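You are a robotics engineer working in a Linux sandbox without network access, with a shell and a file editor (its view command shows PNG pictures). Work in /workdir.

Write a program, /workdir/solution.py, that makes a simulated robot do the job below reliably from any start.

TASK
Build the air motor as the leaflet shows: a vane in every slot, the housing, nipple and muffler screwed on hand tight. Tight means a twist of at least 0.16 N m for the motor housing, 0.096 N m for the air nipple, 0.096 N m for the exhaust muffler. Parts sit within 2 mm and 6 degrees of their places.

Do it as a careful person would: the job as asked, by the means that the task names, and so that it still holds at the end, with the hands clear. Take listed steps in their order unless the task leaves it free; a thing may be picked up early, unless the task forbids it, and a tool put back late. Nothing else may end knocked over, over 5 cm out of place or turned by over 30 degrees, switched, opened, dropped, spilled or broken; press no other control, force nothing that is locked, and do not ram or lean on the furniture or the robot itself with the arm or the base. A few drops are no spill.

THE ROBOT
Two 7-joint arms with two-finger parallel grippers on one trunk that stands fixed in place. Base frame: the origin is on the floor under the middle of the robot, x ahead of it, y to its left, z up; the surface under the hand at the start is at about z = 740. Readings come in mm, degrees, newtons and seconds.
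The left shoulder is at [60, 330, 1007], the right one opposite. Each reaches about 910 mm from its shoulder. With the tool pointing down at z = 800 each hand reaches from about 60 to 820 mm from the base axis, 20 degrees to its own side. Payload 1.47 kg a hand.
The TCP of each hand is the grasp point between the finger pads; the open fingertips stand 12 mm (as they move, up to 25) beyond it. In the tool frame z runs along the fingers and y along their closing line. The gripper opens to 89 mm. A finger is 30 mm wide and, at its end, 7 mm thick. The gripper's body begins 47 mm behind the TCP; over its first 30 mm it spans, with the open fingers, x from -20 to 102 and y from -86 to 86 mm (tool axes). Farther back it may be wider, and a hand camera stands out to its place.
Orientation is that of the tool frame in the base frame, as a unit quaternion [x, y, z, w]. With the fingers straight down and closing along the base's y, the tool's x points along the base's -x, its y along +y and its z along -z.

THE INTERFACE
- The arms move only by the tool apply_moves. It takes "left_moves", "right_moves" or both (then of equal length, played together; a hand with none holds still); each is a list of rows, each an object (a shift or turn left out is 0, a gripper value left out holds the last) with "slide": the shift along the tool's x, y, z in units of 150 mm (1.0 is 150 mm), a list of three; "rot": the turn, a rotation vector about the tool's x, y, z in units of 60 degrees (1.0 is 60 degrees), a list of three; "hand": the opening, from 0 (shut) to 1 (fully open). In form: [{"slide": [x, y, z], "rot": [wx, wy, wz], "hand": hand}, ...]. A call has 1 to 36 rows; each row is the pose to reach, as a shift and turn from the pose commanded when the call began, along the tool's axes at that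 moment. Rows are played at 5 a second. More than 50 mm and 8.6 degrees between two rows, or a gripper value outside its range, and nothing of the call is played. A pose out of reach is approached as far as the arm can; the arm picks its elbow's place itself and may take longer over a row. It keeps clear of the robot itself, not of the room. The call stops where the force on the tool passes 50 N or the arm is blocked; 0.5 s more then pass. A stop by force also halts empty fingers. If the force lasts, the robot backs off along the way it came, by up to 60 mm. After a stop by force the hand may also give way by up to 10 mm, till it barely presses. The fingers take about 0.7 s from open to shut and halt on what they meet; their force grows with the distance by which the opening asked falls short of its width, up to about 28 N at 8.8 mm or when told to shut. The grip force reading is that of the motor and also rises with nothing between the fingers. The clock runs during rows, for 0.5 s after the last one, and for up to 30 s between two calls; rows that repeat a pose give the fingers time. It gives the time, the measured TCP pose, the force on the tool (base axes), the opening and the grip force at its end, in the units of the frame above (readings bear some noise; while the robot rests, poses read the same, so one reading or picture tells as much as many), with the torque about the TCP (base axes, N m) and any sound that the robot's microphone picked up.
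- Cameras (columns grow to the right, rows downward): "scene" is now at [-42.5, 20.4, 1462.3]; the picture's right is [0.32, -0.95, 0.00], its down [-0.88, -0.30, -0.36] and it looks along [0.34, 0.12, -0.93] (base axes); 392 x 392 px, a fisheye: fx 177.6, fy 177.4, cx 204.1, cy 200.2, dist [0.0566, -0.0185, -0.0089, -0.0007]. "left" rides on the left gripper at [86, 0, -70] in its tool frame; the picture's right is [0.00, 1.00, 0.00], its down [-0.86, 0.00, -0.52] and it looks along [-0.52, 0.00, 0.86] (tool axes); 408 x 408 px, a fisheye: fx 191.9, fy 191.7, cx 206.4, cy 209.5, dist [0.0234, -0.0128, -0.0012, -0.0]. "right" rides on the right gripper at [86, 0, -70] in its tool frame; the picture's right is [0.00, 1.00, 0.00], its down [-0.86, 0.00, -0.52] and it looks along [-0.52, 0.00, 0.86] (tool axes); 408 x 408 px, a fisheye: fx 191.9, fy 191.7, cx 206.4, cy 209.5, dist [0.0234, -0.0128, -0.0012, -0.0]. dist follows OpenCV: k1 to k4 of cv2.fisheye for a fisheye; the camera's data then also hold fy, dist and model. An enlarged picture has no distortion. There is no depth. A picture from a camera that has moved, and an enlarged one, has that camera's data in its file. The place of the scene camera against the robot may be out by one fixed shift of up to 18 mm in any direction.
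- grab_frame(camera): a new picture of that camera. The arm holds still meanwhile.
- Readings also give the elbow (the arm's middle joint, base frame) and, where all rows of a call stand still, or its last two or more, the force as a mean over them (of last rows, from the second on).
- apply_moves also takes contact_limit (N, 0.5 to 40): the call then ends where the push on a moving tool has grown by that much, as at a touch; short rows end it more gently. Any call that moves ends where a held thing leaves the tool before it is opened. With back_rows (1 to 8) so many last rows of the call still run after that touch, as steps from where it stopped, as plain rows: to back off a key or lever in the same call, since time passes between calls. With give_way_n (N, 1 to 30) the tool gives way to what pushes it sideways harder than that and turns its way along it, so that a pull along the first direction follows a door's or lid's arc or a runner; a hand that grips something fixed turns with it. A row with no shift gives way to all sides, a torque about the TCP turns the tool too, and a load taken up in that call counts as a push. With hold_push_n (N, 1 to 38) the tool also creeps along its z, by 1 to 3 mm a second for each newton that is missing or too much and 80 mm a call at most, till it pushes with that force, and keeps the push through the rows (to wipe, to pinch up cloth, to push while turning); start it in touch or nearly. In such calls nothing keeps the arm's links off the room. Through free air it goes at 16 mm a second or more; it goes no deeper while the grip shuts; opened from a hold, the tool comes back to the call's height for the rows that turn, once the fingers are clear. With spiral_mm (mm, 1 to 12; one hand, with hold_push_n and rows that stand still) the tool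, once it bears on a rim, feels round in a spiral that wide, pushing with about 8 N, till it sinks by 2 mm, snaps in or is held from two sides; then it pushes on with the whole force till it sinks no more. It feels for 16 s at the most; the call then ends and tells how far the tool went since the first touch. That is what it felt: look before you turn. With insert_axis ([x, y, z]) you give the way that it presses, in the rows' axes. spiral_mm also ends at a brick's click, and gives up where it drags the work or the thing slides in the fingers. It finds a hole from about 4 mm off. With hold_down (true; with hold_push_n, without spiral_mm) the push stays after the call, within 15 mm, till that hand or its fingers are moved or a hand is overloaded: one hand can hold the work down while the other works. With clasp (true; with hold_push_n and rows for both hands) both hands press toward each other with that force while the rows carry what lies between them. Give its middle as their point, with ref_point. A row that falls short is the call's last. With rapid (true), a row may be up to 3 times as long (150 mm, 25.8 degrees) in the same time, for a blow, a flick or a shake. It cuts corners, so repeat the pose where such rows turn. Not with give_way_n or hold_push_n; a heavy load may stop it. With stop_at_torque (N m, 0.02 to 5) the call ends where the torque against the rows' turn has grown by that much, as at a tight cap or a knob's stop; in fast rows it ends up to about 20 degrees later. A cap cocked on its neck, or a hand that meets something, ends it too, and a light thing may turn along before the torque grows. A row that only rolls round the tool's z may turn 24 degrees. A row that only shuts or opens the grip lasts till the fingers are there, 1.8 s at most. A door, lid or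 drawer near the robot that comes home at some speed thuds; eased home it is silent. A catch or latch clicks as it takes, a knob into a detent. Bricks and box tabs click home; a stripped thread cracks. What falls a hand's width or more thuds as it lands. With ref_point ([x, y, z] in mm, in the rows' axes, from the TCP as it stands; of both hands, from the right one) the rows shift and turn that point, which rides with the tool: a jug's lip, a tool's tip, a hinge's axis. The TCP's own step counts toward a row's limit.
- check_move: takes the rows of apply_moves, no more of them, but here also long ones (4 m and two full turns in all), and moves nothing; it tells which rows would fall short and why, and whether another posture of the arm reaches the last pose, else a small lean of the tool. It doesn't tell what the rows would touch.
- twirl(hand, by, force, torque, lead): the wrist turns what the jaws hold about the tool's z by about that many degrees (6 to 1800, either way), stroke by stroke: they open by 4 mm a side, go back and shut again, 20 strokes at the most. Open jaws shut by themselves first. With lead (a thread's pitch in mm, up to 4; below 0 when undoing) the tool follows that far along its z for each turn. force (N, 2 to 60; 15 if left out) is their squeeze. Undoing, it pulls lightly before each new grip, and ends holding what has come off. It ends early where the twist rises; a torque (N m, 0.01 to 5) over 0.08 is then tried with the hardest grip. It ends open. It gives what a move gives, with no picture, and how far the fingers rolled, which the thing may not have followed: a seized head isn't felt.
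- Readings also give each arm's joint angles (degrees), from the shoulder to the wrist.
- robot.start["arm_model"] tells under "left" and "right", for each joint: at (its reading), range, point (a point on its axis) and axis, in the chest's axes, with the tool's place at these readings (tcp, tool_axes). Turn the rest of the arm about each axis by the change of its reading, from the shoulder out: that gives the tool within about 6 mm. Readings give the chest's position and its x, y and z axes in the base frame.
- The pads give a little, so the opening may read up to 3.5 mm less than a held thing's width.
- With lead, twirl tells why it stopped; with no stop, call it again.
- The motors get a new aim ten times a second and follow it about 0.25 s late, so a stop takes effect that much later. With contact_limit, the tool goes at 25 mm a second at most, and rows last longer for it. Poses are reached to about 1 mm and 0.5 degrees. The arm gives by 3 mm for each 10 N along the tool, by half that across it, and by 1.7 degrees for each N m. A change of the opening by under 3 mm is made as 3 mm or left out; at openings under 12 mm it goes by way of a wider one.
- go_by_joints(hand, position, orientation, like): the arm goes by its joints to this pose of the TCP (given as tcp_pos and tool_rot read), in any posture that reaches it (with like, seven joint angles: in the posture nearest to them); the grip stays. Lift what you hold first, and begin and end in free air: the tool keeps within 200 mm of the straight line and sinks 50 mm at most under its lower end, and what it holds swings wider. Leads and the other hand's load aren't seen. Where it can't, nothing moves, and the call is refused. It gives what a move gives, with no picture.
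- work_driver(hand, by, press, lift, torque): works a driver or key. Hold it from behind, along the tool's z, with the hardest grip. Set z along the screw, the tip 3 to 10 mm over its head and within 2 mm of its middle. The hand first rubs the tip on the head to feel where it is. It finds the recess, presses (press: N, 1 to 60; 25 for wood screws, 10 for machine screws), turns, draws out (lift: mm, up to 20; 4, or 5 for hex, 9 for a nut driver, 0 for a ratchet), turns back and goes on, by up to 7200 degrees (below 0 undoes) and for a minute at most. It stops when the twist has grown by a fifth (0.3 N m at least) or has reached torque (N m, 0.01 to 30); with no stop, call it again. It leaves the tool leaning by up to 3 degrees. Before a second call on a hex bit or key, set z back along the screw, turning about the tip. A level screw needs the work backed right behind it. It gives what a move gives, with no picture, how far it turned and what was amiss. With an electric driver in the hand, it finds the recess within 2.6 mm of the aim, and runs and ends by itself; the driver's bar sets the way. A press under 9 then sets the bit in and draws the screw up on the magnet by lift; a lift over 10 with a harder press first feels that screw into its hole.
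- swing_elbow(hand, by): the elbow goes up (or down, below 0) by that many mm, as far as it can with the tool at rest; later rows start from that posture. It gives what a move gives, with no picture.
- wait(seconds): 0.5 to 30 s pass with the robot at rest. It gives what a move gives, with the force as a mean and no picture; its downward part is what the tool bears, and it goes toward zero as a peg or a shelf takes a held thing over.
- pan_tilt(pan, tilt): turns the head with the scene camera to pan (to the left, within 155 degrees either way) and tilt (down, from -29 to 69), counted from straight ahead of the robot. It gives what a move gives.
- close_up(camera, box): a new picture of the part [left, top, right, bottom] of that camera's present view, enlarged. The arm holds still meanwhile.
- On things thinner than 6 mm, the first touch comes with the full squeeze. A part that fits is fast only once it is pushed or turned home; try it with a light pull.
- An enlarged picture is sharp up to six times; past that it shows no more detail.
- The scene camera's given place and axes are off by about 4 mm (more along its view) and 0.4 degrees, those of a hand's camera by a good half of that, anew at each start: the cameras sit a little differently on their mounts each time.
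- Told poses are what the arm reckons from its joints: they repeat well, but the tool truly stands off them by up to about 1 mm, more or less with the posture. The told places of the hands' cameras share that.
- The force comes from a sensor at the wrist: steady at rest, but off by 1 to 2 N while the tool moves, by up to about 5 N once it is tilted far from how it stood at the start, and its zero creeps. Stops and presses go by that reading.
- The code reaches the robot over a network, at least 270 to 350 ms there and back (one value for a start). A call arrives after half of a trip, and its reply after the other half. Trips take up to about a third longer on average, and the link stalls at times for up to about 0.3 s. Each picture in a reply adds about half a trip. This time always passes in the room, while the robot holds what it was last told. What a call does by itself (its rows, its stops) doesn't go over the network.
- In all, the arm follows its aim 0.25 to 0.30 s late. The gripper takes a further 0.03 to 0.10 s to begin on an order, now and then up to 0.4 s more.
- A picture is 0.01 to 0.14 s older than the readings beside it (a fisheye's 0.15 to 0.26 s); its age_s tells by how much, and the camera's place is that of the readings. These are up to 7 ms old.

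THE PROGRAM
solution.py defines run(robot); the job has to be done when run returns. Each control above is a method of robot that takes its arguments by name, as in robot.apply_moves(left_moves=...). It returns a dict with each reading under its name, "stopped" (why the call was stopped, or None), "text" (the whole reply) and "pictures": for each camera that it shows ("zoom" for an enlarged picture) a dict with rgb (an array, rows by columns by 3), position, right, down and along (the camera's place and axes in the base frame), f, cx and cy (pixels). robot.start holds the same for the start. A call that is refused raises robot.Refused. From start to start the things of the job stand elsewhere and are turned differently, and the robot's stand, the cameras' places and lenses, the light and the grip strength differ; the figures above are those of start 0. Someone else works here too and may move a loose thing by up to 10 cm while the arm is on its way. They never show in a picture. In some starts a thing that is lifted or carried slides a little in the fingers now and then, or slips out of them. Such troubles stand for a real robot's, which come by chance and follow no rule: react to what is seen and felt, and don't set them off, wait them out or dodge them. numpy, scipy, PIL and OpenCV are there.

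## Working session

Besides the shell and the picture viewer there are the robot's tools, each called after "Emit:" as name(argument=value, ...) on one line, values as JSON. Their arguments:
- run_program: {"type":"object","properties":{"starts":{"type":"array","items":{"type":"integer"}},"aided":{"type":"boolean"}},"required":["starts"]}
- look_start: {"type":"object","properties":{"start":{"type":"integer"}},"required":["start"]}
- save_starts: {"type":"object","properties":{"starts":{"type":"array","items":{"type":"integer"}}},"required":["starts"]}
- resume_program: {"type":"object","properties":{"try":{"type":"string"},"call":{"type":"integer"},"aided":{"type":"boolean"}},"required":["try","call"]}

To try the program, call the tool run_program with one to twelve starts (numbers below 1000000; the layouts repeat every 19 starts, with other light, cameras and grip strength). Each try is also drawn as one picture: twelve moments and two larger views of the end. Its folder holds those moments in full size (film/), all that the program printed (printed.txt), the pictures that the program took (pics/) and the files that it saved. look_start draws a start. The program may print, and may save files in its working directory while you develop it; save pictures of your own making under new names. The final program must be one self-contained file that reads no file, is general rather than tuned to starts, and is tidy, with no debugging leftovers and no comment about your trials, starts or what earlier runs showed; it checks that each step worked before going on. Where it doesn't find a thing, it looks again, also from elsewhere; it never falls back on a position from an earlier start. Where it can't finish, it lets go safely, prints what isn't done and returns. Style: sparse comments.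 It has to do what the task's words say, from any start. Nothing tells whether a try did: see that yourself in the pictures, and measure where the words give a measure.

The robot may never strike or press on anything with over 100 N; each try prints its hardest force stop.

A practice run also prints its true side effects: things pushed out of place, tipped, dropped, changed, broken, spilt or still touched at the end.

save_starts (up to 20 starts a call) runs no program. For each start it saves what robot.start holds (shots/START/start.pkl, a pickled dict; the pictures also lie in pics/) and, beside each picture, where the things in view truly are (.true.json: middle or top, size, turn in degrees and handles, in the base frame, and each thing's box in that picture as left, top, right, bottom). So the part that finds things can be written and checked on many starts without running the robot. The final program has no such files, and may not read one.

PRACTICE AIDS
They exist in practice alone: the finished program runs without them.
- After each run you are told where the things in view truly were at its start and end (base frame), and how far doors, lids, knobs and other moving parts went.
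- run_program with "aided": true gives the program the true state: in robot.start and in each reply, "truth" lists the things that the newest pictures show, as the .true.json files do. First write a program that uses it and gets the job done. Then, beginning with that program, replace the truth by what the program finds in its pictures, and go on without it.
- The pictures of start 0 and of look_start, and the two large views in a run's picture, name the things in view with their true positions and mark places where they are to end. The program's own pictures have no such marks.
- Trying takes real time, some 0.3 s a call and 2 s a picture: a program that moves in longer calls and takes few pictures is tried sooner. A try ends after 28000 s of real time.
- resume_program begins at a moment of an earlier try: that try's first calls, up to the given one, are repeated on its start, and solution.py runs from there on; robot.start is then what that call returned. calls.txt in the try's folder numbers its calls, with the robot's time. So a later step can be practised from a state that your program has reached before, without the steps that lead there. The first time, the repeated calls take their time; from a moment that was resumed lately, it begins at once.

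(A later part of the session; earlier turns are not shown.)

```bash
cd /workdir && cat src/c_vision.py src/c_zfind.py
```

```text
# ---------------------------------------------------------------- pictures

SIGHT = 0.8 + 160 * np.linspace(0, 1, 60) ** 1.6
SIGHT_GAP = np.minimum(SIGHT / 4 - 0.5, 0.8)


class View:
    """An enlarged picture with its camera's pose."""

    def __init__(self, picture, camera, fingers=()):
        self.rgb, self.camera, self.fingers = picture['rgb'], camera, fingers
        self.f, self.centre = picture['f'], np.array([picture['cx'], picture['cy']])
        self.size = self.rgb.shape[0]
        self.image = cv2.GaussianBlur(self.rgb.astype(np.float32), (0, 0), 0.8)
        gx, gy = (cv2.Sobel(self.image, cv2.CV_32F, *d) / 8 for d in ((1, 0), (0, 1)))
        self.slope = np.sqrt((gx * gx + gy * gy).sum(2))
        self.grain = max(0.6, float(np.percentile(self.slope, 30)))
        doubled = np.dstack([(gx * gx - gy * gy).sum(2), 2 * (gx * gy).sum(2)])
        self.flow = doubled / (self.slope ** 2 + (4 * self.grain) ** 2)[..., None]
        self.flows = {0: self.flow}

    def project(self, points):
        Q = (points - spot(self.camera)) @ self.camera[:3, :3]
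        return self.centre + self.f * Q[..., :2] / np.maximum(Q[..., 2:], 1)

    def on_level(self, pixels, z):
        rays = np.insert((pixels - self.centre) / self.f, 2, 1, -1) @ self.camera[:3, :3].T
        return spot(self.camera) + rays * (z - self.camera[2, 3]) / np.minimum(rays[..., 2:], -0.05)

    def scale(self, point):
        """Pixels per mm at a point."""
        return self.f / max(30, (point - spot(self.camera)) @ self.camera[:3, 2])

    def shows(self, pixels, margin=3):
        return ((pixels > margin) & (pixels < self.size - 1 - margin)).all(-1)

    @cached_property
    def colours(self):
        """How much each pixel has of each colour, judged against the grey of the bench."""
        logs = np.log(self.image + 6)
        grey = np.ptp(logs, axis=2) < 0.35
        r, g, b = np.moveaxis(logs - (np.median(logs[grey], 0) if grey.any() else 0), 2, 0)
        plain = cv2.erode((abs(r - b) < 0.3).astype(np.uint8), np.ones((5, 5)))
        masks = {'red': (r - g > 0.2) & (r - g > 2 * (g - b)), 'blue': b - r > 0.18,
                 'brass': (g - b > 0.25) & (r - g < 0.7),
                 'brown': (r - b > 0.3) & (r - g > 0.12) & (r - g < 2.5 * (g - b) + 0.3),
                 'umber': (r - g > 0.37) & (abs(g - b - 0.7 * (r - g)) < 0.4 * (r - g)),
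                 'bright': np.clip(2.5 * g, 0, 1) * plain, 'dark': np.clip(-1.5 * g - 0.2, 0, 1) * plain,
                 'steel': np.clip(self.slope / (10 * self.grain) - 0.4, 0, 1) * plain}
        return {name: mask.astype(np.float32) for name, mask in masks.items()}

    @cached_property
    def past_fingers(self):
        """1 for the pixels that no finger covers."""
        mask = np.ones(self.slope.shape, np.uint8)
        for points in self.fingers:
            cv2.fillConvexPoly(mask, cv2.convexHull(self.project(points).astype(np.int32)), 0)
        return cv2.erode(mask, np.ones((9, 9)))

    def share(self, colour, points):
        """The share of the points that have the colour."""
        pixels = self.project(np.asarray(points))[None]
        return float((sample(self.colours[colour], pixels) * self.shows(pixels)).mean())

    def blurred_flow(self, blur):
        blur = round(blur * 2) / 2
        if blur not in self.flows:
            self.flows[blur] = cv2.GaussianBlur(self.flow * self.past_fingers[..., None], (0, 0), blur)
        return self.flows[blur]

    def unhidden(self, points, things, gap=SIGHT_GAP):
        """Which points have a free line of sight past the things."""
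        sight = points[:, None] + unit(spot(self.camera) - points)[:, None] * SIGHT[:, None]
        clear = np.ones(len(points), bool)
        for shape, T in things:
            near = clear & (norm(points - spot(T), axis=1) < shape.radius + shape.height + SIGHT[-1])
            if near.any() and shape.solids:
                clear[near] = (shape.distance(apply(inv(T), sight[near])) > gap).all(1)
        return clear

    def edges(self, shape, T, others=()):
        """The shape's edge points (and directions) that neither it nor the others hide."""
        rows = shape.outline(apply(inv(T), spot(self.camera)))
        rows = rows[self.shows(self.project(apply(T, rows[:, :3])), -20)]
        rows = rows[self.unhidden(apply(T, rows[:, :3]), [(shape, T)], -0.25)]
        return rows[self.unhidden(apply(T, rows[:, :3]), others)]

    def trace(self, rows, T):
        """Edge points in the base frame, their pixels and the edges' normals in the picture."""
        points = apply(T, rows[:, :3])
        pixels = self.project(points)
        along = unit(self.project(points + 0.1 * rows[:, 3:] @ T[:3, :3].T) - pixels)
        return points, pixels, along[:, ::-1] * [1, -1]

    def nearest_edges(self, pixels, normals, reach):
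        """Offset along each normal to the best edge in reach, and whether there is one."""
        steps = np.arange(-math.ceil(reach) - 1, math.ceil(reach) + 1.1, 0.5)
        across = pixels[:, None] + steps[:, None] * normals[:, None]
        along = (normals[:, ::-1] * [1, -1])[:, None]
        profile = sum(sample(self.image, across + k * along) for k in (-2, -1, 0, 1, 2)) / 5
        g, steps = norm(profile[:, 2:] - profile[:, :-2], axis=2), steps[2:-2]
        a, b, c = g[:, :-2], g[:, 1:-1], g[:, 2:]
        worth = np.where((b > a) & (b >= c) & (b > 2.5 * self.grain), np.sqrt(b) * np.exp(-(steps / reach) ** 2), 0)
        best = np.arange(len(pixels)), worth.argmax(1)
        a, b, c = a[best], b[best], c[best]
        offsets = steps[best[1]] + 0.25 * (a - c) / np.minimum(a - 2 * b + c, -1e-6)
        return offsets, (worth[best] > 0) & self.shows(pixels)

    def match(self, rows, T, shifts=np.zeros((1, 3)), blur=0.0):
        """How well the picture's edges run along the model's (-1 to 1), for each shift of it."""
        points, _, normals = self.trace(rows, T)
        pixels = self.project(points + shifts[:, None])
        doubled = np.c_[normals[:, 0] ** 2 - normals[:, 1] ** 2, 2 * normals.prod(1)]
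        return ((sample(self.blurred_flow(blur), pixels) * doubled).sum(2) * self.shows(pixels)).mean(1)


def sample(image, pixels):
    pixels = pixels.astype(np.float32)
    return cv2.remap(image, pixels[..., 0], pixels[..., 1], cv2.INTER_LINEAR, borderMode=cv2.BORDER_REPLICATE)


def fit(views, shape, T, spread, others=(), reach=2.0, prior=None, axes=np.eye(3)):
    """Pose that lays the shape's edges on the pictures' edges, and how well they agree.

    spread says how far (along and about the given axes) the shape's middle may lie from the prior pose."""
    prior = T if prior is None else prior
    middle = Z * shape.height / 2
    frame = np.kron(np.eye(2), axes)
    stiffness = frame @ np.diag(1 / np.square(spread)) @ frame.T
    for k, part in enumerate((1, 0.7, 0.5, 0.35, 0.25, 0.15, 0, 0)):
        if k in (0, 3, 6):
            seen = [(view, view.edges(shape, T, others)) for view in views]
            seen = [(view, rows) for view, rows in seen if len(rows) > 8]
        if not seen:
            return T, 0.0
        centre, slopes, misses, widths = apply(T, middle), [], [], []
        for view, rows in seen:
            points, pixels, normals = view.trace(rows, T)
            width = float(np.clip(part * reach * view.scale(centre), 2, 30))
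            offsets, found = view.nearest_edges(pixels, normals, width)
            g = np.stack([((view.project(points + 0.01 * e) - pixels) * normals).sum(1) * 100 for e in np.eye(3)], 1)
            slopes.append(np.c_[g, np.radians(np.cross(points - centre, g))][found])
            misses.append(offsets[found])
            widths.append(np.full(found.sum(), width / 3))
        J, miss, width = np.vstack(slopes), np.concatenate(misses), np.concatenate(widths)
        off = np.r_[centre - apply(prior, middle), turn_of(T @ inv(prior))]
        step = np.zeros(6)
        for _ in range(4):
            weight = 25 / (len(miss) + 30) / (1 + ((miss - J @ step) / width) ** 2)
            step = np.linalg.solve(J.T @ (weight[:, None] * J) + stiffness, J.T @ (weight * miss) - stiffness @ off)
        T = pose(centre + step[:3]) @ turn(step[3:]) @ pose(-centre) @ T
    return T, float(np.mean([view.match(rows, T)[0] for view, rows in seen]))


def best_fit(fits):
    return max(fits, key=lambda item: item[1])


def search(views, shape, guesses, shifts, others=(), blur=1.0, keep=3):
    """The best few of the guessed poses, each at its best shift."""
    found = []
    for T in guesses:
        seen = [(view, view.edges(shape, T, others)) for view in views]
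        scores = [view.match(rows[::1 + len(rows) // 120], T, shifts, blur * view.scale(spot(T)))
                  for view, rows in seen if len(rows) > 12]
        if scores:
            found.append((sum(scores).max(), pose(shifts[sum(scores).argmax()]) @ T))
    return [T for _, T in sorted(found, key=lambda item: -item[0])[:keep]]


def disc(radius, step):
    points = grid(*[np.arange(-(radius // step), radius // step + 1) * step] * 2, [0])
    return points[norm(points, axis=1) <= radius]


def locate(view, shape, guesses, radius, spread, others=()):
    """Pose and score of a shape that stands within radius of one of the guesses."""
    step = max(0.6, radius / 14)
    starts = search([view], shape, guesses, disc(radius, step), others, step / 2)
    return best_fit([fit([view], shape, T, spread, others, 0.6 + step) for T in starts] + [(guesses[0], 0.0)])


# ---------------------------------------------------------------- finding things on the bench

def spins(period, step):
    return [turn(Z * a) for a in np.arange(0, period or 1, step)]


def resting(shape, lean, height, rolls=(0,), step=7.5):
    """Poses of a shape that leans over by an angle, with its middle at a height above the origin."""
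    return [S @ shift(z=height) @ turn(X * lean) @ turn(Z * roll) @ shift(z=-shape.height / 2)
            for S in spins(360, step) for roll in rolls]


# How each thing shows up from afar: its colour, the level and size of that patch, and its poses about the patch.
LOOKS = {
    MANIFOLD: ('bright', DECK, 60, spins(180, 5)),
    VANE_RACK: ('brown', 16, 90, [turn(Z * a) for a in range(-6, 7, 2)]),
    BEARING_RACK: ('brown', 15, 100, [turn(Z * a) for a in range(-6, 7, 2)]),
    HOUSING: ('red', 40, 36, spins(60, 10)),
    PLATE: ('brass', 8, 29, [shift()]),
    LINER: ('dark', 20, 32, spins(360, 45)),
    ROTOR: ('steel', 38, 24, spins(60, 10) + resting(ROTOR, 27, 37.6, (0, 20, 40), 30)),
    MUFFLER: ('brass', 9, 15, resting(MUFFLER, 96, 8.2)),
    NIPPLE: ('steel', 9, 15, resting(NIPPLE, 90, 8.5, (0, 30))),
    BEARING: ('blue', 8, 12, [shift()]),
    VANE: ('umber', 2, 10, []),
}
# The further poses in which a part may be after a fall.
FALLEN = {
    HOUSING: resting(HOUSING, 90, 32.35, (0, 30), 10),
    PLATE: resting(PLATE, 90, 28.8, step=10),
    LINER: resting(LINER, 90, 28.85, (0, 90, 180, 270), 12),
    ROTOR: resting(ROTOR, 90, 20, (0, 30), 10),
    MUFFLER: spins(60, 15),
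    NIPPLE: spins(60, 15),
    BEARING: resting(BEARING, 90, 13, step=12) + resting(BEARING, 30, 10, step=30),
    VANE: resting(VANE, 90, 1.5)[:24] + resting(VANE, 90, 5, (90,))[:24] + resting(VANE, 60, 10, step=15) + spins(180, 15),
}
IN_RING = Shape('ring').ring(DECK, 10.5, x=PORT_X).edges[0][:, :3]
ANY_POSE = (9, 9, 9, 15, 15, 15)


def middle_of(shape, T):
    return apply(T, Z * shape.height / 2)


def sure(shape):
    """The score from which a fit is believed; the nipple is nearly as grey as the bench."""
    return {NIPPLE: 0.36, BEARING: 0.58}.get(shape, 0.45)


def leeway(T):
    """How far a thing that rests on the bench may differ from a pose that was tried."""
    return (9, 9, 0.15, 0.2, 0.2, 15) if tilt(T) < 5 else (9, 9, 0.7, 3, 3, 15)


def find_hole(view, shape, T):
    """Turns a liner or end plate to where the picture shows its dowel hole."""
    level = 36 if shape is LINER else 6
    hole = Shape('hole').ring(level, 2.65, x=PIN_X).edges[0]
    return max((T @ S for S in spins(360, 2)), key=lambda S: view.match(hole, S, blur=view.scale(spot(S)) * 0.3)[0])


def patches(view, shape, bench, wanted, known, count):
    """The most telling patches of a shape's colour and size that the known things don't account for."""
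    colour, level, size, _ = LOOKS[shape]
    span = np.arange(-400, 400, 2.0)
    cells = view.on_level(np.full(2, view.size / 2), bench + level) + grid(span, span, [0]).reshape(len(span), -1, 3)
    pixels = view.project(cells)
    mask = sample(view.colours[colour] * view.past_fingers, pixels) * view.shows(pixels) * wanted(cells)
    mask[mask > 0] *= view.unhidden(view.on_level(pixels[mask > 0], bench), known, 3)
    patch = cv2.GaussianBlur(mask, (0, 0), size / 3.3) - cv2.GaussianBlur(mask, (0, 0), size / 1.6)
    peaks = (patch == cv2.dilate(patch, np.ones((size // 2 * 2 + 1,) * 2))) & (patch > 0.02)
    return pixels[peaks][np.argsort(-patch[peaks])[:count]]


def footing(view, pixel, shape, bench, known):
    """Where a shape that shows at a pixel rests, be it on the bench or on one of the known things."""
    points = np.array([view.on_level(pixel, bench + z) for z in np.arange(LOOKS[shape][1], 130, 2)])
    return points[view.unhidden(points, known).argmax()] - Z * LOOKS[shape][1]


def credit(view, shape, T, known):
    """1 for a pose in plain sight, less where known things hide most of it and 0 where it cannot be."""
    points = apply(T, view.edges(shape, T)[:, :3])
    if not len(points) or any(other.distance(apply(inv(S), middle_of(shape, T))) < 0 for other, S in known):
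        return 0.0
    if shape is VANE and view.share('umber', apply(T, grid([-2, 2], [0], range(14, 35, 3)))) < 0.4:
        return 0.0
    return min(1.0, view.unhidden(points, known).mean() / 0.6)


def recognise(views, shape, seed, radius, known, poses, depth=0):
    """Pose and score of the shape within radius of a seed point, and within depth of its level."""
    view = views[0]
    step = float(np.clip(max(2.2 / view.scale(seed), radius / (10 if depth else 16)), 1, 4))
    shifts = np.vstack([disc(radius, step) + Z * z for z in np.linspace(-depth, depth, 1 + int(depth / step))])
    found = [(pose(seed), 0.0)]
    for T in search(views, shape, [pose(seed) @ T for T in poses], shifts, (), step / 2, 6):
        spread = ANY_POSE if depth else leeway(T)
        if shape in (LINER, PLATE) and tilt(T) < 45:
            T = find_hole(view, shape, fit(views, shape, T, spread, known, 0.6 + step)[0])
        T, score = fit(views, shape, T, spread, known, 0.6 + step)
        if shape is MANIFOLD:
            T = max((T, T @ turn(Z * 180)), key=lambda S: view.share('red', apply(S, IN_RING)))
        found.append((T, score * credit(view, shape, T, known)))
    return best_fit(found)


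def find_stand(view, shape, near):
    """A leaflet stand by its front edge: the first of the clearest long edges behind the given point."""
    offsets, yaws = np.arange(0, 140.0, 0.5), np.arange(-22, 22.1, 0.5)
    scores = np.array([view.match(shape.edges[0], pose(near) @ turn(Z * yaw), offsets[:, None] * X) for yaw in yaws])
    first = np.argmax(scores.max(0) > 0.96 * scores.max())
    return scores.max(), pose(near + X * (offsets[first] - 4)) @ turn(Z * yaws[scores[:, first].argmax()])
```

```bash
cd /workdir && cat src/d_arm.py src/e_cell.py
```

```text
# ---------------------------------------------------------------- arms

FULL_OPENING = 89.0
CAMERA_MOUNT = pose((85.6, 0, -70.2)) @ turn(Y * -31.3) @ turn(Z * 90)
EASY_POSTURE = np.array([0, 10, 0, 110, 0, 90, 0.0])


class Chain:
    """The kinematics of one arm."""

    def __init__(self, start, side):
        model = start['arm_model'][side]
        chest = pose(start['chest position'], np.array(start['chest axes']).T)
        self.at, self.limits = np.array(model['at']), np.array(model['range'])
        self.points = apply(chest, model['point'])
        self.axes = unit(np.array(model['axis']) @ chest[:3, :3].T)
        self.tool = chest @ pose(model['tcp'], np.array(model['tool_axes']).T)
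        self.shoulder = self.points[0]

    def forward(self, joints):
        T, points, axes = np.eye(4), [], []
        for point, axis, change in zip(self.points, self.axes, joints - self.at):
            points.append(apply(T, point))
            axes.append(T[:3, :3] @ axis)
            S = turn(axis * change)
            S[:3, 3] = point - S[:3, :3] @ point
            T = T @ S
        return T @ self.tool, np.array(points), np.array(axes)

    def solve(self, goal):
        """Joint angles for a tool pose, or None where it is out of reach."""
        joints = EASY_POSTURE.copy()
        T, _, axes = self.forward(joints)
        joints[0] = heading(spot(goal) - self.shoulder) * axes[0, 2]
        joints[6] = wrap(yaw_of(goal) - yaw_of(T) - joints[0] * axes[0, 2]) * np.sign(axes[6, 2])
        for _ in range(25):
            T, points, axes = self.forward(joints)
            error = np.r_[(spot(goal) - spot(T)) / 300, np.radians(turn_of(goal @ inv(T)))]
            if norm(error) < 2e-3:
                joints[6] = wrap(joints[6])
                return joints
            J = np.c_[np.cross(axes, spot(T) - points) / 300, axes].T
            change = np.degrees(J.T @ np.linalg.solve(J @ J.T + 1e-3 * np.eye(6), error))
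            joints += change * min(1, 25 / abs(change).max())
        return None

    def slack(self, goal):
        """Degrees left to the nearest joint limit; below 0 where the pose is not well within reach."""
        joints = self.solve(pose(4 * unit((spot(goal) - self.shoulder) * [1, 1, 0])) @ goal)
        if joints is None:
            return -1.0
        return min((joints - self.limits[:, 0]).min(), (self.limits[:, 1] - joints).min())


class Arm:
    def __init__(self, link, side):
        self.link, self.side, self.sign = link, side, 1 if side == 'left' else -1
        self.chain = Chain(link.reading, side)
        self.mount, self.calibrated = CAMERA_MOUNT, False
        self.lens = link.reading['pictures'][side]
        self.home = pose((300, 450 * self.sign, 1000)) @ aim(90 * self.sign)

    def read(self, name):
        return np.array(self.link.reading[f'{self.side}_{name}'], float)

    @property
    def tool(self):
        return pose(self.read('tcp_pos'), Rotation.from_quat(self.read('tool_rot')).as_matrix())

    frame = tool

    @property
    def opening(self):
        return float(self.read('opening'))

    def stretch(self, tool):
        """How far the wrist is from the shoulder at a tool pose."""
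        return norm(apply(tool, Z * -260) - self.chain.shoulder)

    def fingers(self, opening=None):
        return fingers_shape(round(self.opening if opening is None else opening)), self.tool

    def look(self, point, radius, masked=(-1, 1)):
        """An enlarged picture of the sphere about a point."""
        Q = apply(inv(self.tool @ self.mount), point)
        middle = np.array([self.lens['cx'], self.lens['cy']]) + unit(Q[:2]) * self.lens['f'] * math.radians(angle(Q, Z))
        size = self.lens['rgb'].shape[0]
        half = int(np.clip(self.lens['f'] * math.atan2(radius, norm(Q)), 34, size / 2 - 1))
        u, v = np.clip(middle, half, size - half).astype(int).tolist()
        reply = self.link.ask('close_up', camera=self.side, box=[u - half, v - half, u + half, v + half])
        hand = hand_points(round(self.opening))
        fingers = [apply(self.tool, hand[(hand[:, 2] > -22) & (hand[:, 1] * k > 0)]) for k in masked]
        return View(reply['pictures']['zoom'], self.tool @ self.mount, fingers)

    def calibrate(self):
        """Finds where the camera really sits from the outline of the open fingers."""
        tool = self.tool
        views = [self.look(apply(tool, (0, y, 2)), 26, ()) for y in (-47, 47)]
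        shifts = grid(*[np.arange(-9, 9.1, 1.0)] * 3) @ tool[:3, :3].T
        scores = sum(view.match(view.edges(OPEN_FINGERS, tool), tool, shifts, 4) for view in views)
        T, score = fit(views, OPEN_FINGERS, pose(shifts[scores.argmax()]) @ tool, (9, 9, 9, 0.25, 0.25, 0.25), reach=1.2)
        if score > 0.7:
            self.mount, self.calibrated = inv(T) @ tool @ self.mount, True

    def nudge(self, steps, opening=None, **options):
        """Runs through poses given from the last commanded one, one a row; True unless the move was stopped."""
        for first in range(0, len(steps), 36):
            base = inv(steps[first - 1]) if first else np.eye(4)
            rows = [{'slide': (spot(base @ T) / 150).tolist(), 'rot': (turn_of(base @ T) / 60).tolist()}
                    for T in steps[first:first + 36]]
            if opening is not None:
                for row in rows:
                    row['hand'] = min(1.0, opening / FULL_OPENING)
            if self.link.call('apply_moves', **{f'{self.side}_moves': rows}, **options)['stopped']:
                return False
        return True

    def play(self, poses, opening=None, **options):
        return self.nudge([inv(self.tool) @ T for T in poses], opening, **options)

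    def go(self, poses, opening=None):
        if not self.play(poses, opening):
            raise Trouble(f'the {self.side} arm stopped on its way: {self.link.reading["stopped"]}')

    def route(self, start, goal, step=45.0):
        """Rows from pose to pose, turning the way that keeps the last joint within its range."""
        spin = wrap(yaw_of(goal) - yaw_of(start))
        way = spot(goal) - spot(start)
        ends = [self.chain.solve(T) for T in (start, goal)] if abs(spin) > 25 or norm(way[:2]) > 60 else [None]
        if all(joints is not None for joints in ends):
            wrist = (ends[1][6] - ends[0][6]) * self.sign
            spin = wrist + wrap(spin - wrist)
        lean = turn_of(inv(turn(Z * spin) @ start) @ goal)
        count = max(1, math.ceil(norm(way) / step), math.ceil((abs(spin) + norm(lean)) / 8))
        return [pose(spot(start) + t * way, (turn(Z * spin * t) @ start @ turn(lean * t))[:3, :3])
                for t in np.arange(1, count + 1) / count]

    def move(self, goal, opening=None, step=45.0, rest=0, **options):
        return self.play(self.route(self.tool, goal, step) + [goal] * rest, opening, **options)

    def lift(self, height, step, rest=0):
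        goal = shift(z=height) @ self.tool
        self.go(self.route(self.tool, goal, step) + [goal] * rest)

    def settle(self, goal, within=0.2, tries=4, **options):
        """Repeats a move till the readings agree with it, since the joints ignore very small steps."""
        for _ in range(tries):
            error = spot(goal) - spot(self.tool)
            if norm(error * [1, 1, 0.5]) < within and norm(turn_of(inv(self.tool) @ goal)) < 0.35:
                break
            if not self.move(goal, rest=1, **options):
                return False
        return True

    def wiggle(self):
        """Circles by a hair while bearing down lightly, so that a part slides in over its chamfer."""
        steps = [turn(Z * 72 * k) @ shift(0.8, 0, -1 - k / 8) for k in range(10)] + [shift(z=-1.5)]
        self.play([pose(spot(S)) @ self.tool for S in steps])

    def grip(self, opening):
        self.nudge([np.eye(4)], opening)
        return self.opening

    def unfold(self):
        """Goes to the waiting place, in the posture with the widest reach."""
        self.link.call('go_by_joints', hand=self.side, position=spot(self.home).tolist(),
                       orientation=Rotation.from_matrix(self.home[:3, :3]).as_quat().tolist(),
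                       like=self.chain.solve(self.home).tolist())

    def withdraw(self):
        """Goes up and back to the waiting place without turning, from any posture, and unfolds there."""
        for mask in (Z, np.ones(3)):
            way = (spot(self.home) - spot(self.tool)) * mask
            self.play([pose(way * t) @ self.tool for t in np.linspace(0, 1, 2 + int(norm(way) / 30))[1:]])
        self.unfold()

    def is_at(self, goal):
        return norm(spot(self.tool) - spot(goal)) < 6 and norm(turn_of(inv(self.tool) @ goal)) < 4


class Link:
    """The robot and its latest readings."""

    def __init__(self, robot):
        self.robot, self.reading = robot, robot.start

    def call(self, name, **arguments):
        self.reading = self.ask(name, **arguments)
        return self.reading

    def ask(self, name, **arguments):
        try:
            return getattr(self.robot, name)(**arguments)
        except self.robot.Refused as refusal:
            raise Trouble(f'the robot refused: {refusal}') from refusal


# ---------------------------------------------------------------- the bench and what is on it

SAFE_HEIGHT = 125.0
LOOSE_PARTS = (HOUSING, PLATE, LINER, ROTOR, MUFFLER, NIPPLE)


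class Thing:
    """A shape at a pose; it moves along with its carrier, be that the manifold or a hand."""

    def __init__(self, shape, T, carrier=None):
        self.shape, self.put_off, self.vain_searches = shape, 0, 0
        self.put(T, carrier)

    def put(self, T, carrier=None):
        self.carrier, self.local, self.lost = carrier, inv(carrier.frame) @ T if carrier else T, False

    def rests_on(self, base):
        return self is base or isinstance(self.carrier, Thing) and self.carrier.rests_on(base)

    @property
    def frame(self):
        return self.carrier.frame @ self.local if self.carrier else self.local

    @property
    def middle(self):
        return middle_of(self.shape, self.frame)


class Cell:
    """The arms, what they have seen on the bench, and the way between those things."""

    def __init__(self, robot):
        self.link = Link(robot)
        self.arms = [Arm(self.link, side) for side in ('left', 'right')]
        self.bench, self.centre, self.things = 740.0, None, []

    def all(self, shape):
        return [thing for thing in self.things if thing.shape is shape]

    def the(self, shape):
        return self.all(shape)[0]

    def carried(self, carrier):
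        return [thing for thing in self.things if thing.carrier is carrier]

    def others(self, *skip):
        return [(thing.shape, thing.frame) for thing in self.things if thing not in skip and not thing.lost]

    def room(self, points, others):
        """How far each point is from the nearest of the others, up to 30 mm."""
        gaps = np.full(points.shape[:-1], 30.0)
        for shape, T in others:
            near = norm(points - middle_of(shape, T), axis=-1) < math.hypot(shape.radius, shape.height / 2) + 45
            if near.any():
                gaps[near] = np.minimum(gaps[near], shape.distance(apply(inv(T), points[near])))
        return gaps

    def clearance(self, tools, opening, others):
        """For each tool pose the hand's gap to the others and to the bench; farther back it needs more."""
        hand = hand_points(round(opening))
        allowance = np.interp(-hand[:, 2], (-5, 25, 110), (0, 3, 8))
        points = np.array([apply(tool, hand) for tool in tools])
        return (self.room(points, others) - allowance).min(1), (points[..., 2] - self.bench - allowance).min(1)

    def clear_of_stands(self, tools):
        stands = [(shape, T) for shape, T in self.others() if shape in (LEAFLET, LEAFLET_BACK)]
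        return self.clearance(tools, FULL_OPENING, stands)[0].min() > 12

    def travel(self, arm, goal, opening=None):
        """Goes up, across and down to a tool pose, with the other arm out of the way."""
        for other in self.arms:
            if other is not arm and norm(spot(other.tool) - spot(other.home)) > 20:
                self.transit(other, other.home)
        self.transit(arm, goal, opening)

    def transit(self, arm, goal, opening=None):
        ends = [apply(thing.local, [(0, 0, -5), (0, 0, thing.shape.height)]) for thing in self.carried(arm)]
        outline = np.vstack([hand_points(20), *ends])

        def raised(T):
            return shift(z=max(0, self.bench + SAFE_HEIGHT - apply(T, outline)[:, 2].min())) @ T

        start, end = raised(arm.tool), raised(goal)
        for back in (0, 40, 90, 150, 220):
            way = [start, shift(-back) @ start, shift(-back) @ end, end]
            rows = arm.route(*way[1:3])
            free = self.clear_of_stands(rows)
            if free and all(arm.chain.slack(T) > 0 for T in rows[::3]):
                break
        rows = sum((arm.route(a, b) for a, b in zip(way, way[1:]) if not np.allclose(a, b)), [])
        rise = arm.route(arm.tool, start, 25)
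        if opening is not None and rise:
            arm.go(rise)
            rise = []
        arm.go(rise + rows + arm.route(end, goal, 25) + [goal] * 2, opening)
        if not arm.is_at(goal):
            arm.withdraw()
            raise Trouble(f'the {arm.side} arm fell short of its aim')

    def see(self, arm, thing, radius=8.0, spread=None, guesses=(np.eye(4),)):
        """Looks at a thing where it should be, and corrects its pose; gives the picture, or None where it isn't there."""
        shape, T = thing.shape, thing.frame
        view = arm.look(thing.middle, math.hypot(shape.radius, shape.height / 3) + radius + 3)
        others = self.others(thing) + [arm.fingers()]
        T, score = locate(view, shape, [T @ S for S in guesses], radius, spread or leeway(T), others)
        note('see', view, thing, T, score, others)
        if score > sure(shape):
            thing.put(T, thing.carrier)
            return view
        return None

    def expect(self, arm, thing, *arguments):
        if not self.see(arm, thing, *arguments):
            thing.lost = True
            raise Trouble(f'the {thing.shape.name} is not where it was')

    def see_manifold(self, arm):
        self.expect(arm, self.the(MANIFOLD), 6, (6, 6, 2, 0.3, 0.3, 8), [turn(Z * a) for a in (0, -7, 7, -15, 15)])

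    def see_held(self, arm, part):
        """Measures how a part sits in the fingers; False where it isn't there."""
        shape, T, axes = part.shape, part.frame, arm.tool[:3, :3]
        view = arm.look(part.middle, math.hypot(shape.radius, shape.height / 2) + 10)
        others = [arm.fingers()]
        T, score = best_fit(fit([view], shape, T, (1.5, 1, 0.6, 0.7, 1.5, 1), others, reach, axes=axes) for reach in (1, 2.5))
        if shape is not VANE or abs(part.local[1, 1]) < 0.7:
            slid = [arm.tool @ shift(z=z) @ turn(Y * a) @ part.local for z, a in product((0, 2.5), (-4, 0, 4))]
            other, better = best_fit(fit([view], shape, S, (1, 1, 1.5, 0.7, 4, 2), others, 2, axes=axes) for S in slid)
            note('slid', score, better)
            if better > score + 0.04:
                T, score = other, better
        note('held', view, part, T, score, others)
        if score > sure(shape) - 0.1:
            part.put(T, arm)
        return score > sure(shape) - 0.1


# ---------------------------------------------------------------- looking for things

class Survey(Cell):
    def on_bench(self, points):
        """Which points lie on the part of the bench where the motor's parts can be."""
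        off = points - self.centre
        return (abs(off[..., 0]) < 262) & (abs(off[..., 1]) < 500)

    def stations(self):
        """Hands and poses from which the bench around the manifold can be seen."""
        x, y, _ = self.centre
        places = [(arm, -55, dy) for arm in self.arms[::-1] for dy in (320, 80)]
        places += [(arm, dx, dy) for arm in self.arms for dx, dy in ((-150, -20), (-150, 200), (-100, 400))]
        return [(arm, shift(x + dx, y + dy * arm.sign, self.bench + 245) @ aim(90 * arm.sign)) for arm, dx, dy in places]

    def viewpoints(self, point, offsets, height):
        """The handier arm and the poses in which its camera, at the given offsets, has a free sight of a point."""
        found = []
        for arm in sorted(self.arms, key=lambda arm: arm.stretch(pose(point) @ aim()) + 900 * len(self.carried(arm))):
            eyes = [np.r_[point[:2] + offset, self.bench + height] for offset in offsets]
            tools = [pose(eye) @ aim(90 * arm.sign) @ pose(-spot(arm.mount)) for eye in eyes
                     if self.room(np.linspace(point, eye, 40)[2:], self.others()).min() > 0]
            found.append((arm, [T for T in tools if arm.chain.slack(T) > 6 and self.clear_of_stands([T])]))
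        return max(found, key=lambda item: min(len(item[1]), 3))

    def overview(self, arm, station, radius=215):
        self.travel(arm, station, None if self.carried(arm) else FULL_OPENING)
        if not arm.calibrated:
            arm.calibrate()
        return arm.look(np.r_[spot(station)[:2] + (10, 0), self.bench], radius)

    def inspect(self, shape, seed, poses, known):
        """Pose and score of a shape near a seed point, from close pictures out of three directions."""
        middle = np.mean([middle_of(shape, pose(seed) @ T) for T in poses], 0)
        arm, tools = self.viewpoints(middle, grid((60, 0, -60, -120), (-60, 0, 60)), 215)
        tools.sort(key=lambda T: norm(spot(T @ arm.mount) - middle))
        views = []
        for _ in tools[:3]:
            tool = max(tools, key=lambda T: min([norm(spot(T @ arm.mount) - spot(view.camera)) for view in views] + [115]))
            self.travel(arm, tool, None if self.carried(arm) else FULL_OPENING)
            views.append(arm.look(middle, shape.radius + shape.height / 3 + 25))
        if len(views) < 2:
            return pose(seed), 0.0
        T, score = recognise(views, shape, seed, 14 + shape.radius / 5, known, poses, 12)
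        note('inspect', views, Thing(shape, pose(seed)), T, score, known)
        return T, score

    def pick_out(self, arm, view, shape, known, wanted=None, count=3):
        """The pose of a shape that rests on the bench in an overview; None where it isn't seen."""
        station, poses, beside = arm.tool, LOOKS[shape][3], known + [arm.fingers()]
        for pixel in patches(view, shape, self.bench, wanted or self.on_bench, beside, count):
            seed = footing(view, pixel, shape, self.bench, ())
            T, score = recognise([view], shape, seed, 6 + 0.7 * min(shape.radius, 90), beside, poses)
            if shape in LOOSE_PARTS and score > (0.1 if shape is NIPPLE else 0.25):
                close = arm.look(middle_of(shape, T), shape.radius + shape.height / 3 + 25)
                T, score = recognise([close], shape, np.r_[middle_of(shape, T)[:2], self.bench], 22, beside, poses)
                note('confirm', close, Thing(shape, T), T, score, beside)
                if sure(shape) - 0.05 < score < sure(shape) + 0.12:
                    T, score = self.inspect(shape, np.r_[middle_of(shape, T)[:2], self.bench], poses, known)
                    if score <= sure(shape):
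                        self.travel(arm, station)
            if score > sure(shape):
                return T
        return None

    def find_manifold(self, known=()):
        def ahead(points):
            return (abs(points[..., 0] - 620) < 260) & (abs(points[..., 1]) < 330)

        left, right = self.arms
        for arm, x, y in ((left, 520, -30), (right, 520, 60), (left, 480, 150), (right, 480, -150)):
            view = self.overview(arm, shift(x, y, self.bench + 320) @ aim(90 * arm.sign), 300)
            T = self.pick_out(arm, view, MANIFOLD, list(known), ahead, 6)
            if T is not None:
                return T
        raise Trouble('the manifold is not to be seen')

    def find_furniture(self, arm):
        """Enters the rack and the leaflet stand on an arm's side, and the parts that the rack holds."""
        rack, stand = (VANE_RACK, LEAFLET) if arm.sign > 0 else (BEARING_RACK, LEAFLET_BACK)
        beside = self.centre + Y * 240 * arm.sign
        for station in [T for other, T in self.stations() if other is arm]:
            view = self.overview(arm, station)
            score, T = find_stand(view, stand, beside + X * 50)
            if not self.all(stand) and score > 0.6:
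                self.things.append(Thing(stand, T))
            T = self.pick_out(arm, view, rack, self.others(), lambda points: norm(points - beside, axis=-1) < 200)
            if T is not None and arm.calibrated:
                if not self.all(stand):
                    self.things.append(Thing(stand, pose(beside + X * 60)))
                self.things.append(Thing(rack, T))
                self.things += [Thing(shape, T @ place, self.the(rack)) for shape, place in RACK_PLACES[rack]]
                return
        raise Trouble(f'the {arm.side} rack is not to be seen')

    def survey(self):
        self.things = []
        for arm in self.arms:
            arm.withdraw()
        self.things.append(Thing(MANIFOLD, self.find_manifold()))
        self.centre = spot(self.the(MANIFOLD).frame) * [1, 1, 0] + Z * self.bench
        for arm in self.arms:
            self.find_furniture(arm)
        for arm, station in self.stations():
            view = self.overview(arm, station)
            for shape in LOOSE_PARTS:
                if not self.all(shape):
                    if not arm.is_at(station):
                        self.travel(arm, station)
                    T = self.pick_out(arm, view, shape, self.others())
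                    self.things += [] if T is None else [Thing(shape, T)]
            missing = [shape.name for shape in LOOSE_PARTS if not self.all(shape)]
            if not missing:
                return
        raise Trouble('not found: ' + ', '.join(missing))

    def candidates(self, arm, view, thing):
        """Places in an overview, the likeliest first, where a lost part may lie on the bench or on something."""
        shape, known = thing.shape, self.others(thing)
        alike = [(other, T) for other, T in known if other is shape or other in (LEAFLET, LEAFLET_BACK)]
        found = []
        for masked in (known, alike):
            for pixel in patches(view, shape, self.bench, self.on_bench, masked + [arm.fingers()], 3):
                seed = footing(view, pixel, shape, self.bench, known)
                if all(norm(seed - other) > 10 for _, other, _ in found):
                    close = arm.look(seed + Z * LOOKS[shape][1], shape.radius + shape.height / 3 + 35)
                    T, score = recognise([close], shape, seed, 20 + shape.radius / 2, known, LOOKS[shape][3] + FALLEN[shape])
                    note('confirm', close, Thing(shape, T), T, score, known)
                    found.append((score, seed, np.r_[middle_of(shape, T)[:2], seed[2]]))
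        return [seed for score, _, seed in sorted(found, key=lambda item: -item[0]) if score > sure(shape) - 0.15]

    def find_again(self, thing):
        """Looks for a lost thing, first around where it was."""
        shape, last, base = thing.shape, thing.frame, thing.carrier
        if shape is MANIFOLD:
            return thing.put(self.find_manifold(self.others(*(other for other in self.things if other.rests_on(thing)))))
        if base:
            turns = spins(60 * (shape.period == 60), 10)
            leans = [np.eye(4)] + [S @ turn(X * 14) @ inv(S) for S in spins(360, 45)]
            poses = [lean @ pose(R=last[:3, :3]) @ S for lean, S in product(leans, turns)]
            T, score = self.inspect(shape, spot(last) + Z * 6, poses, self.others(thing, *self.carried(thing)))
            if score > sure(shape):
                return thing.put(T, base if norm(spot(T) - spot(last)) < 2.5 and tilt(T) < 5 else None)
        near, tools = self.viewpoints(np.r_[thing.middle[:2], self.bench + 100], [(-20, 0), (-100, 0), (-160, 0)], 315)
        dismissed = []
        for arm, station in [(near, T) for T in tools[:2]] + self.stations():
            view = self.overview(arm, station)
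            note('overview', view, thing)
            for seed in self.candidates(arm, view, thing):
                if all(norm(seed - other) > 8 for other in dismissed):
                    T, score = self.inspect(shape, seed, LOOKS[shape][3] + FALLEN[shape], self.others(thing))
                    if score > sure(shape):
                        return thing.put(T)
                    dismissed.append(seed)
        thing.vain_searches += 1
        raise (Trouble if thing.vain_searches < 2 else Impasse)(f'the {shape.name} is not to be seen')
```

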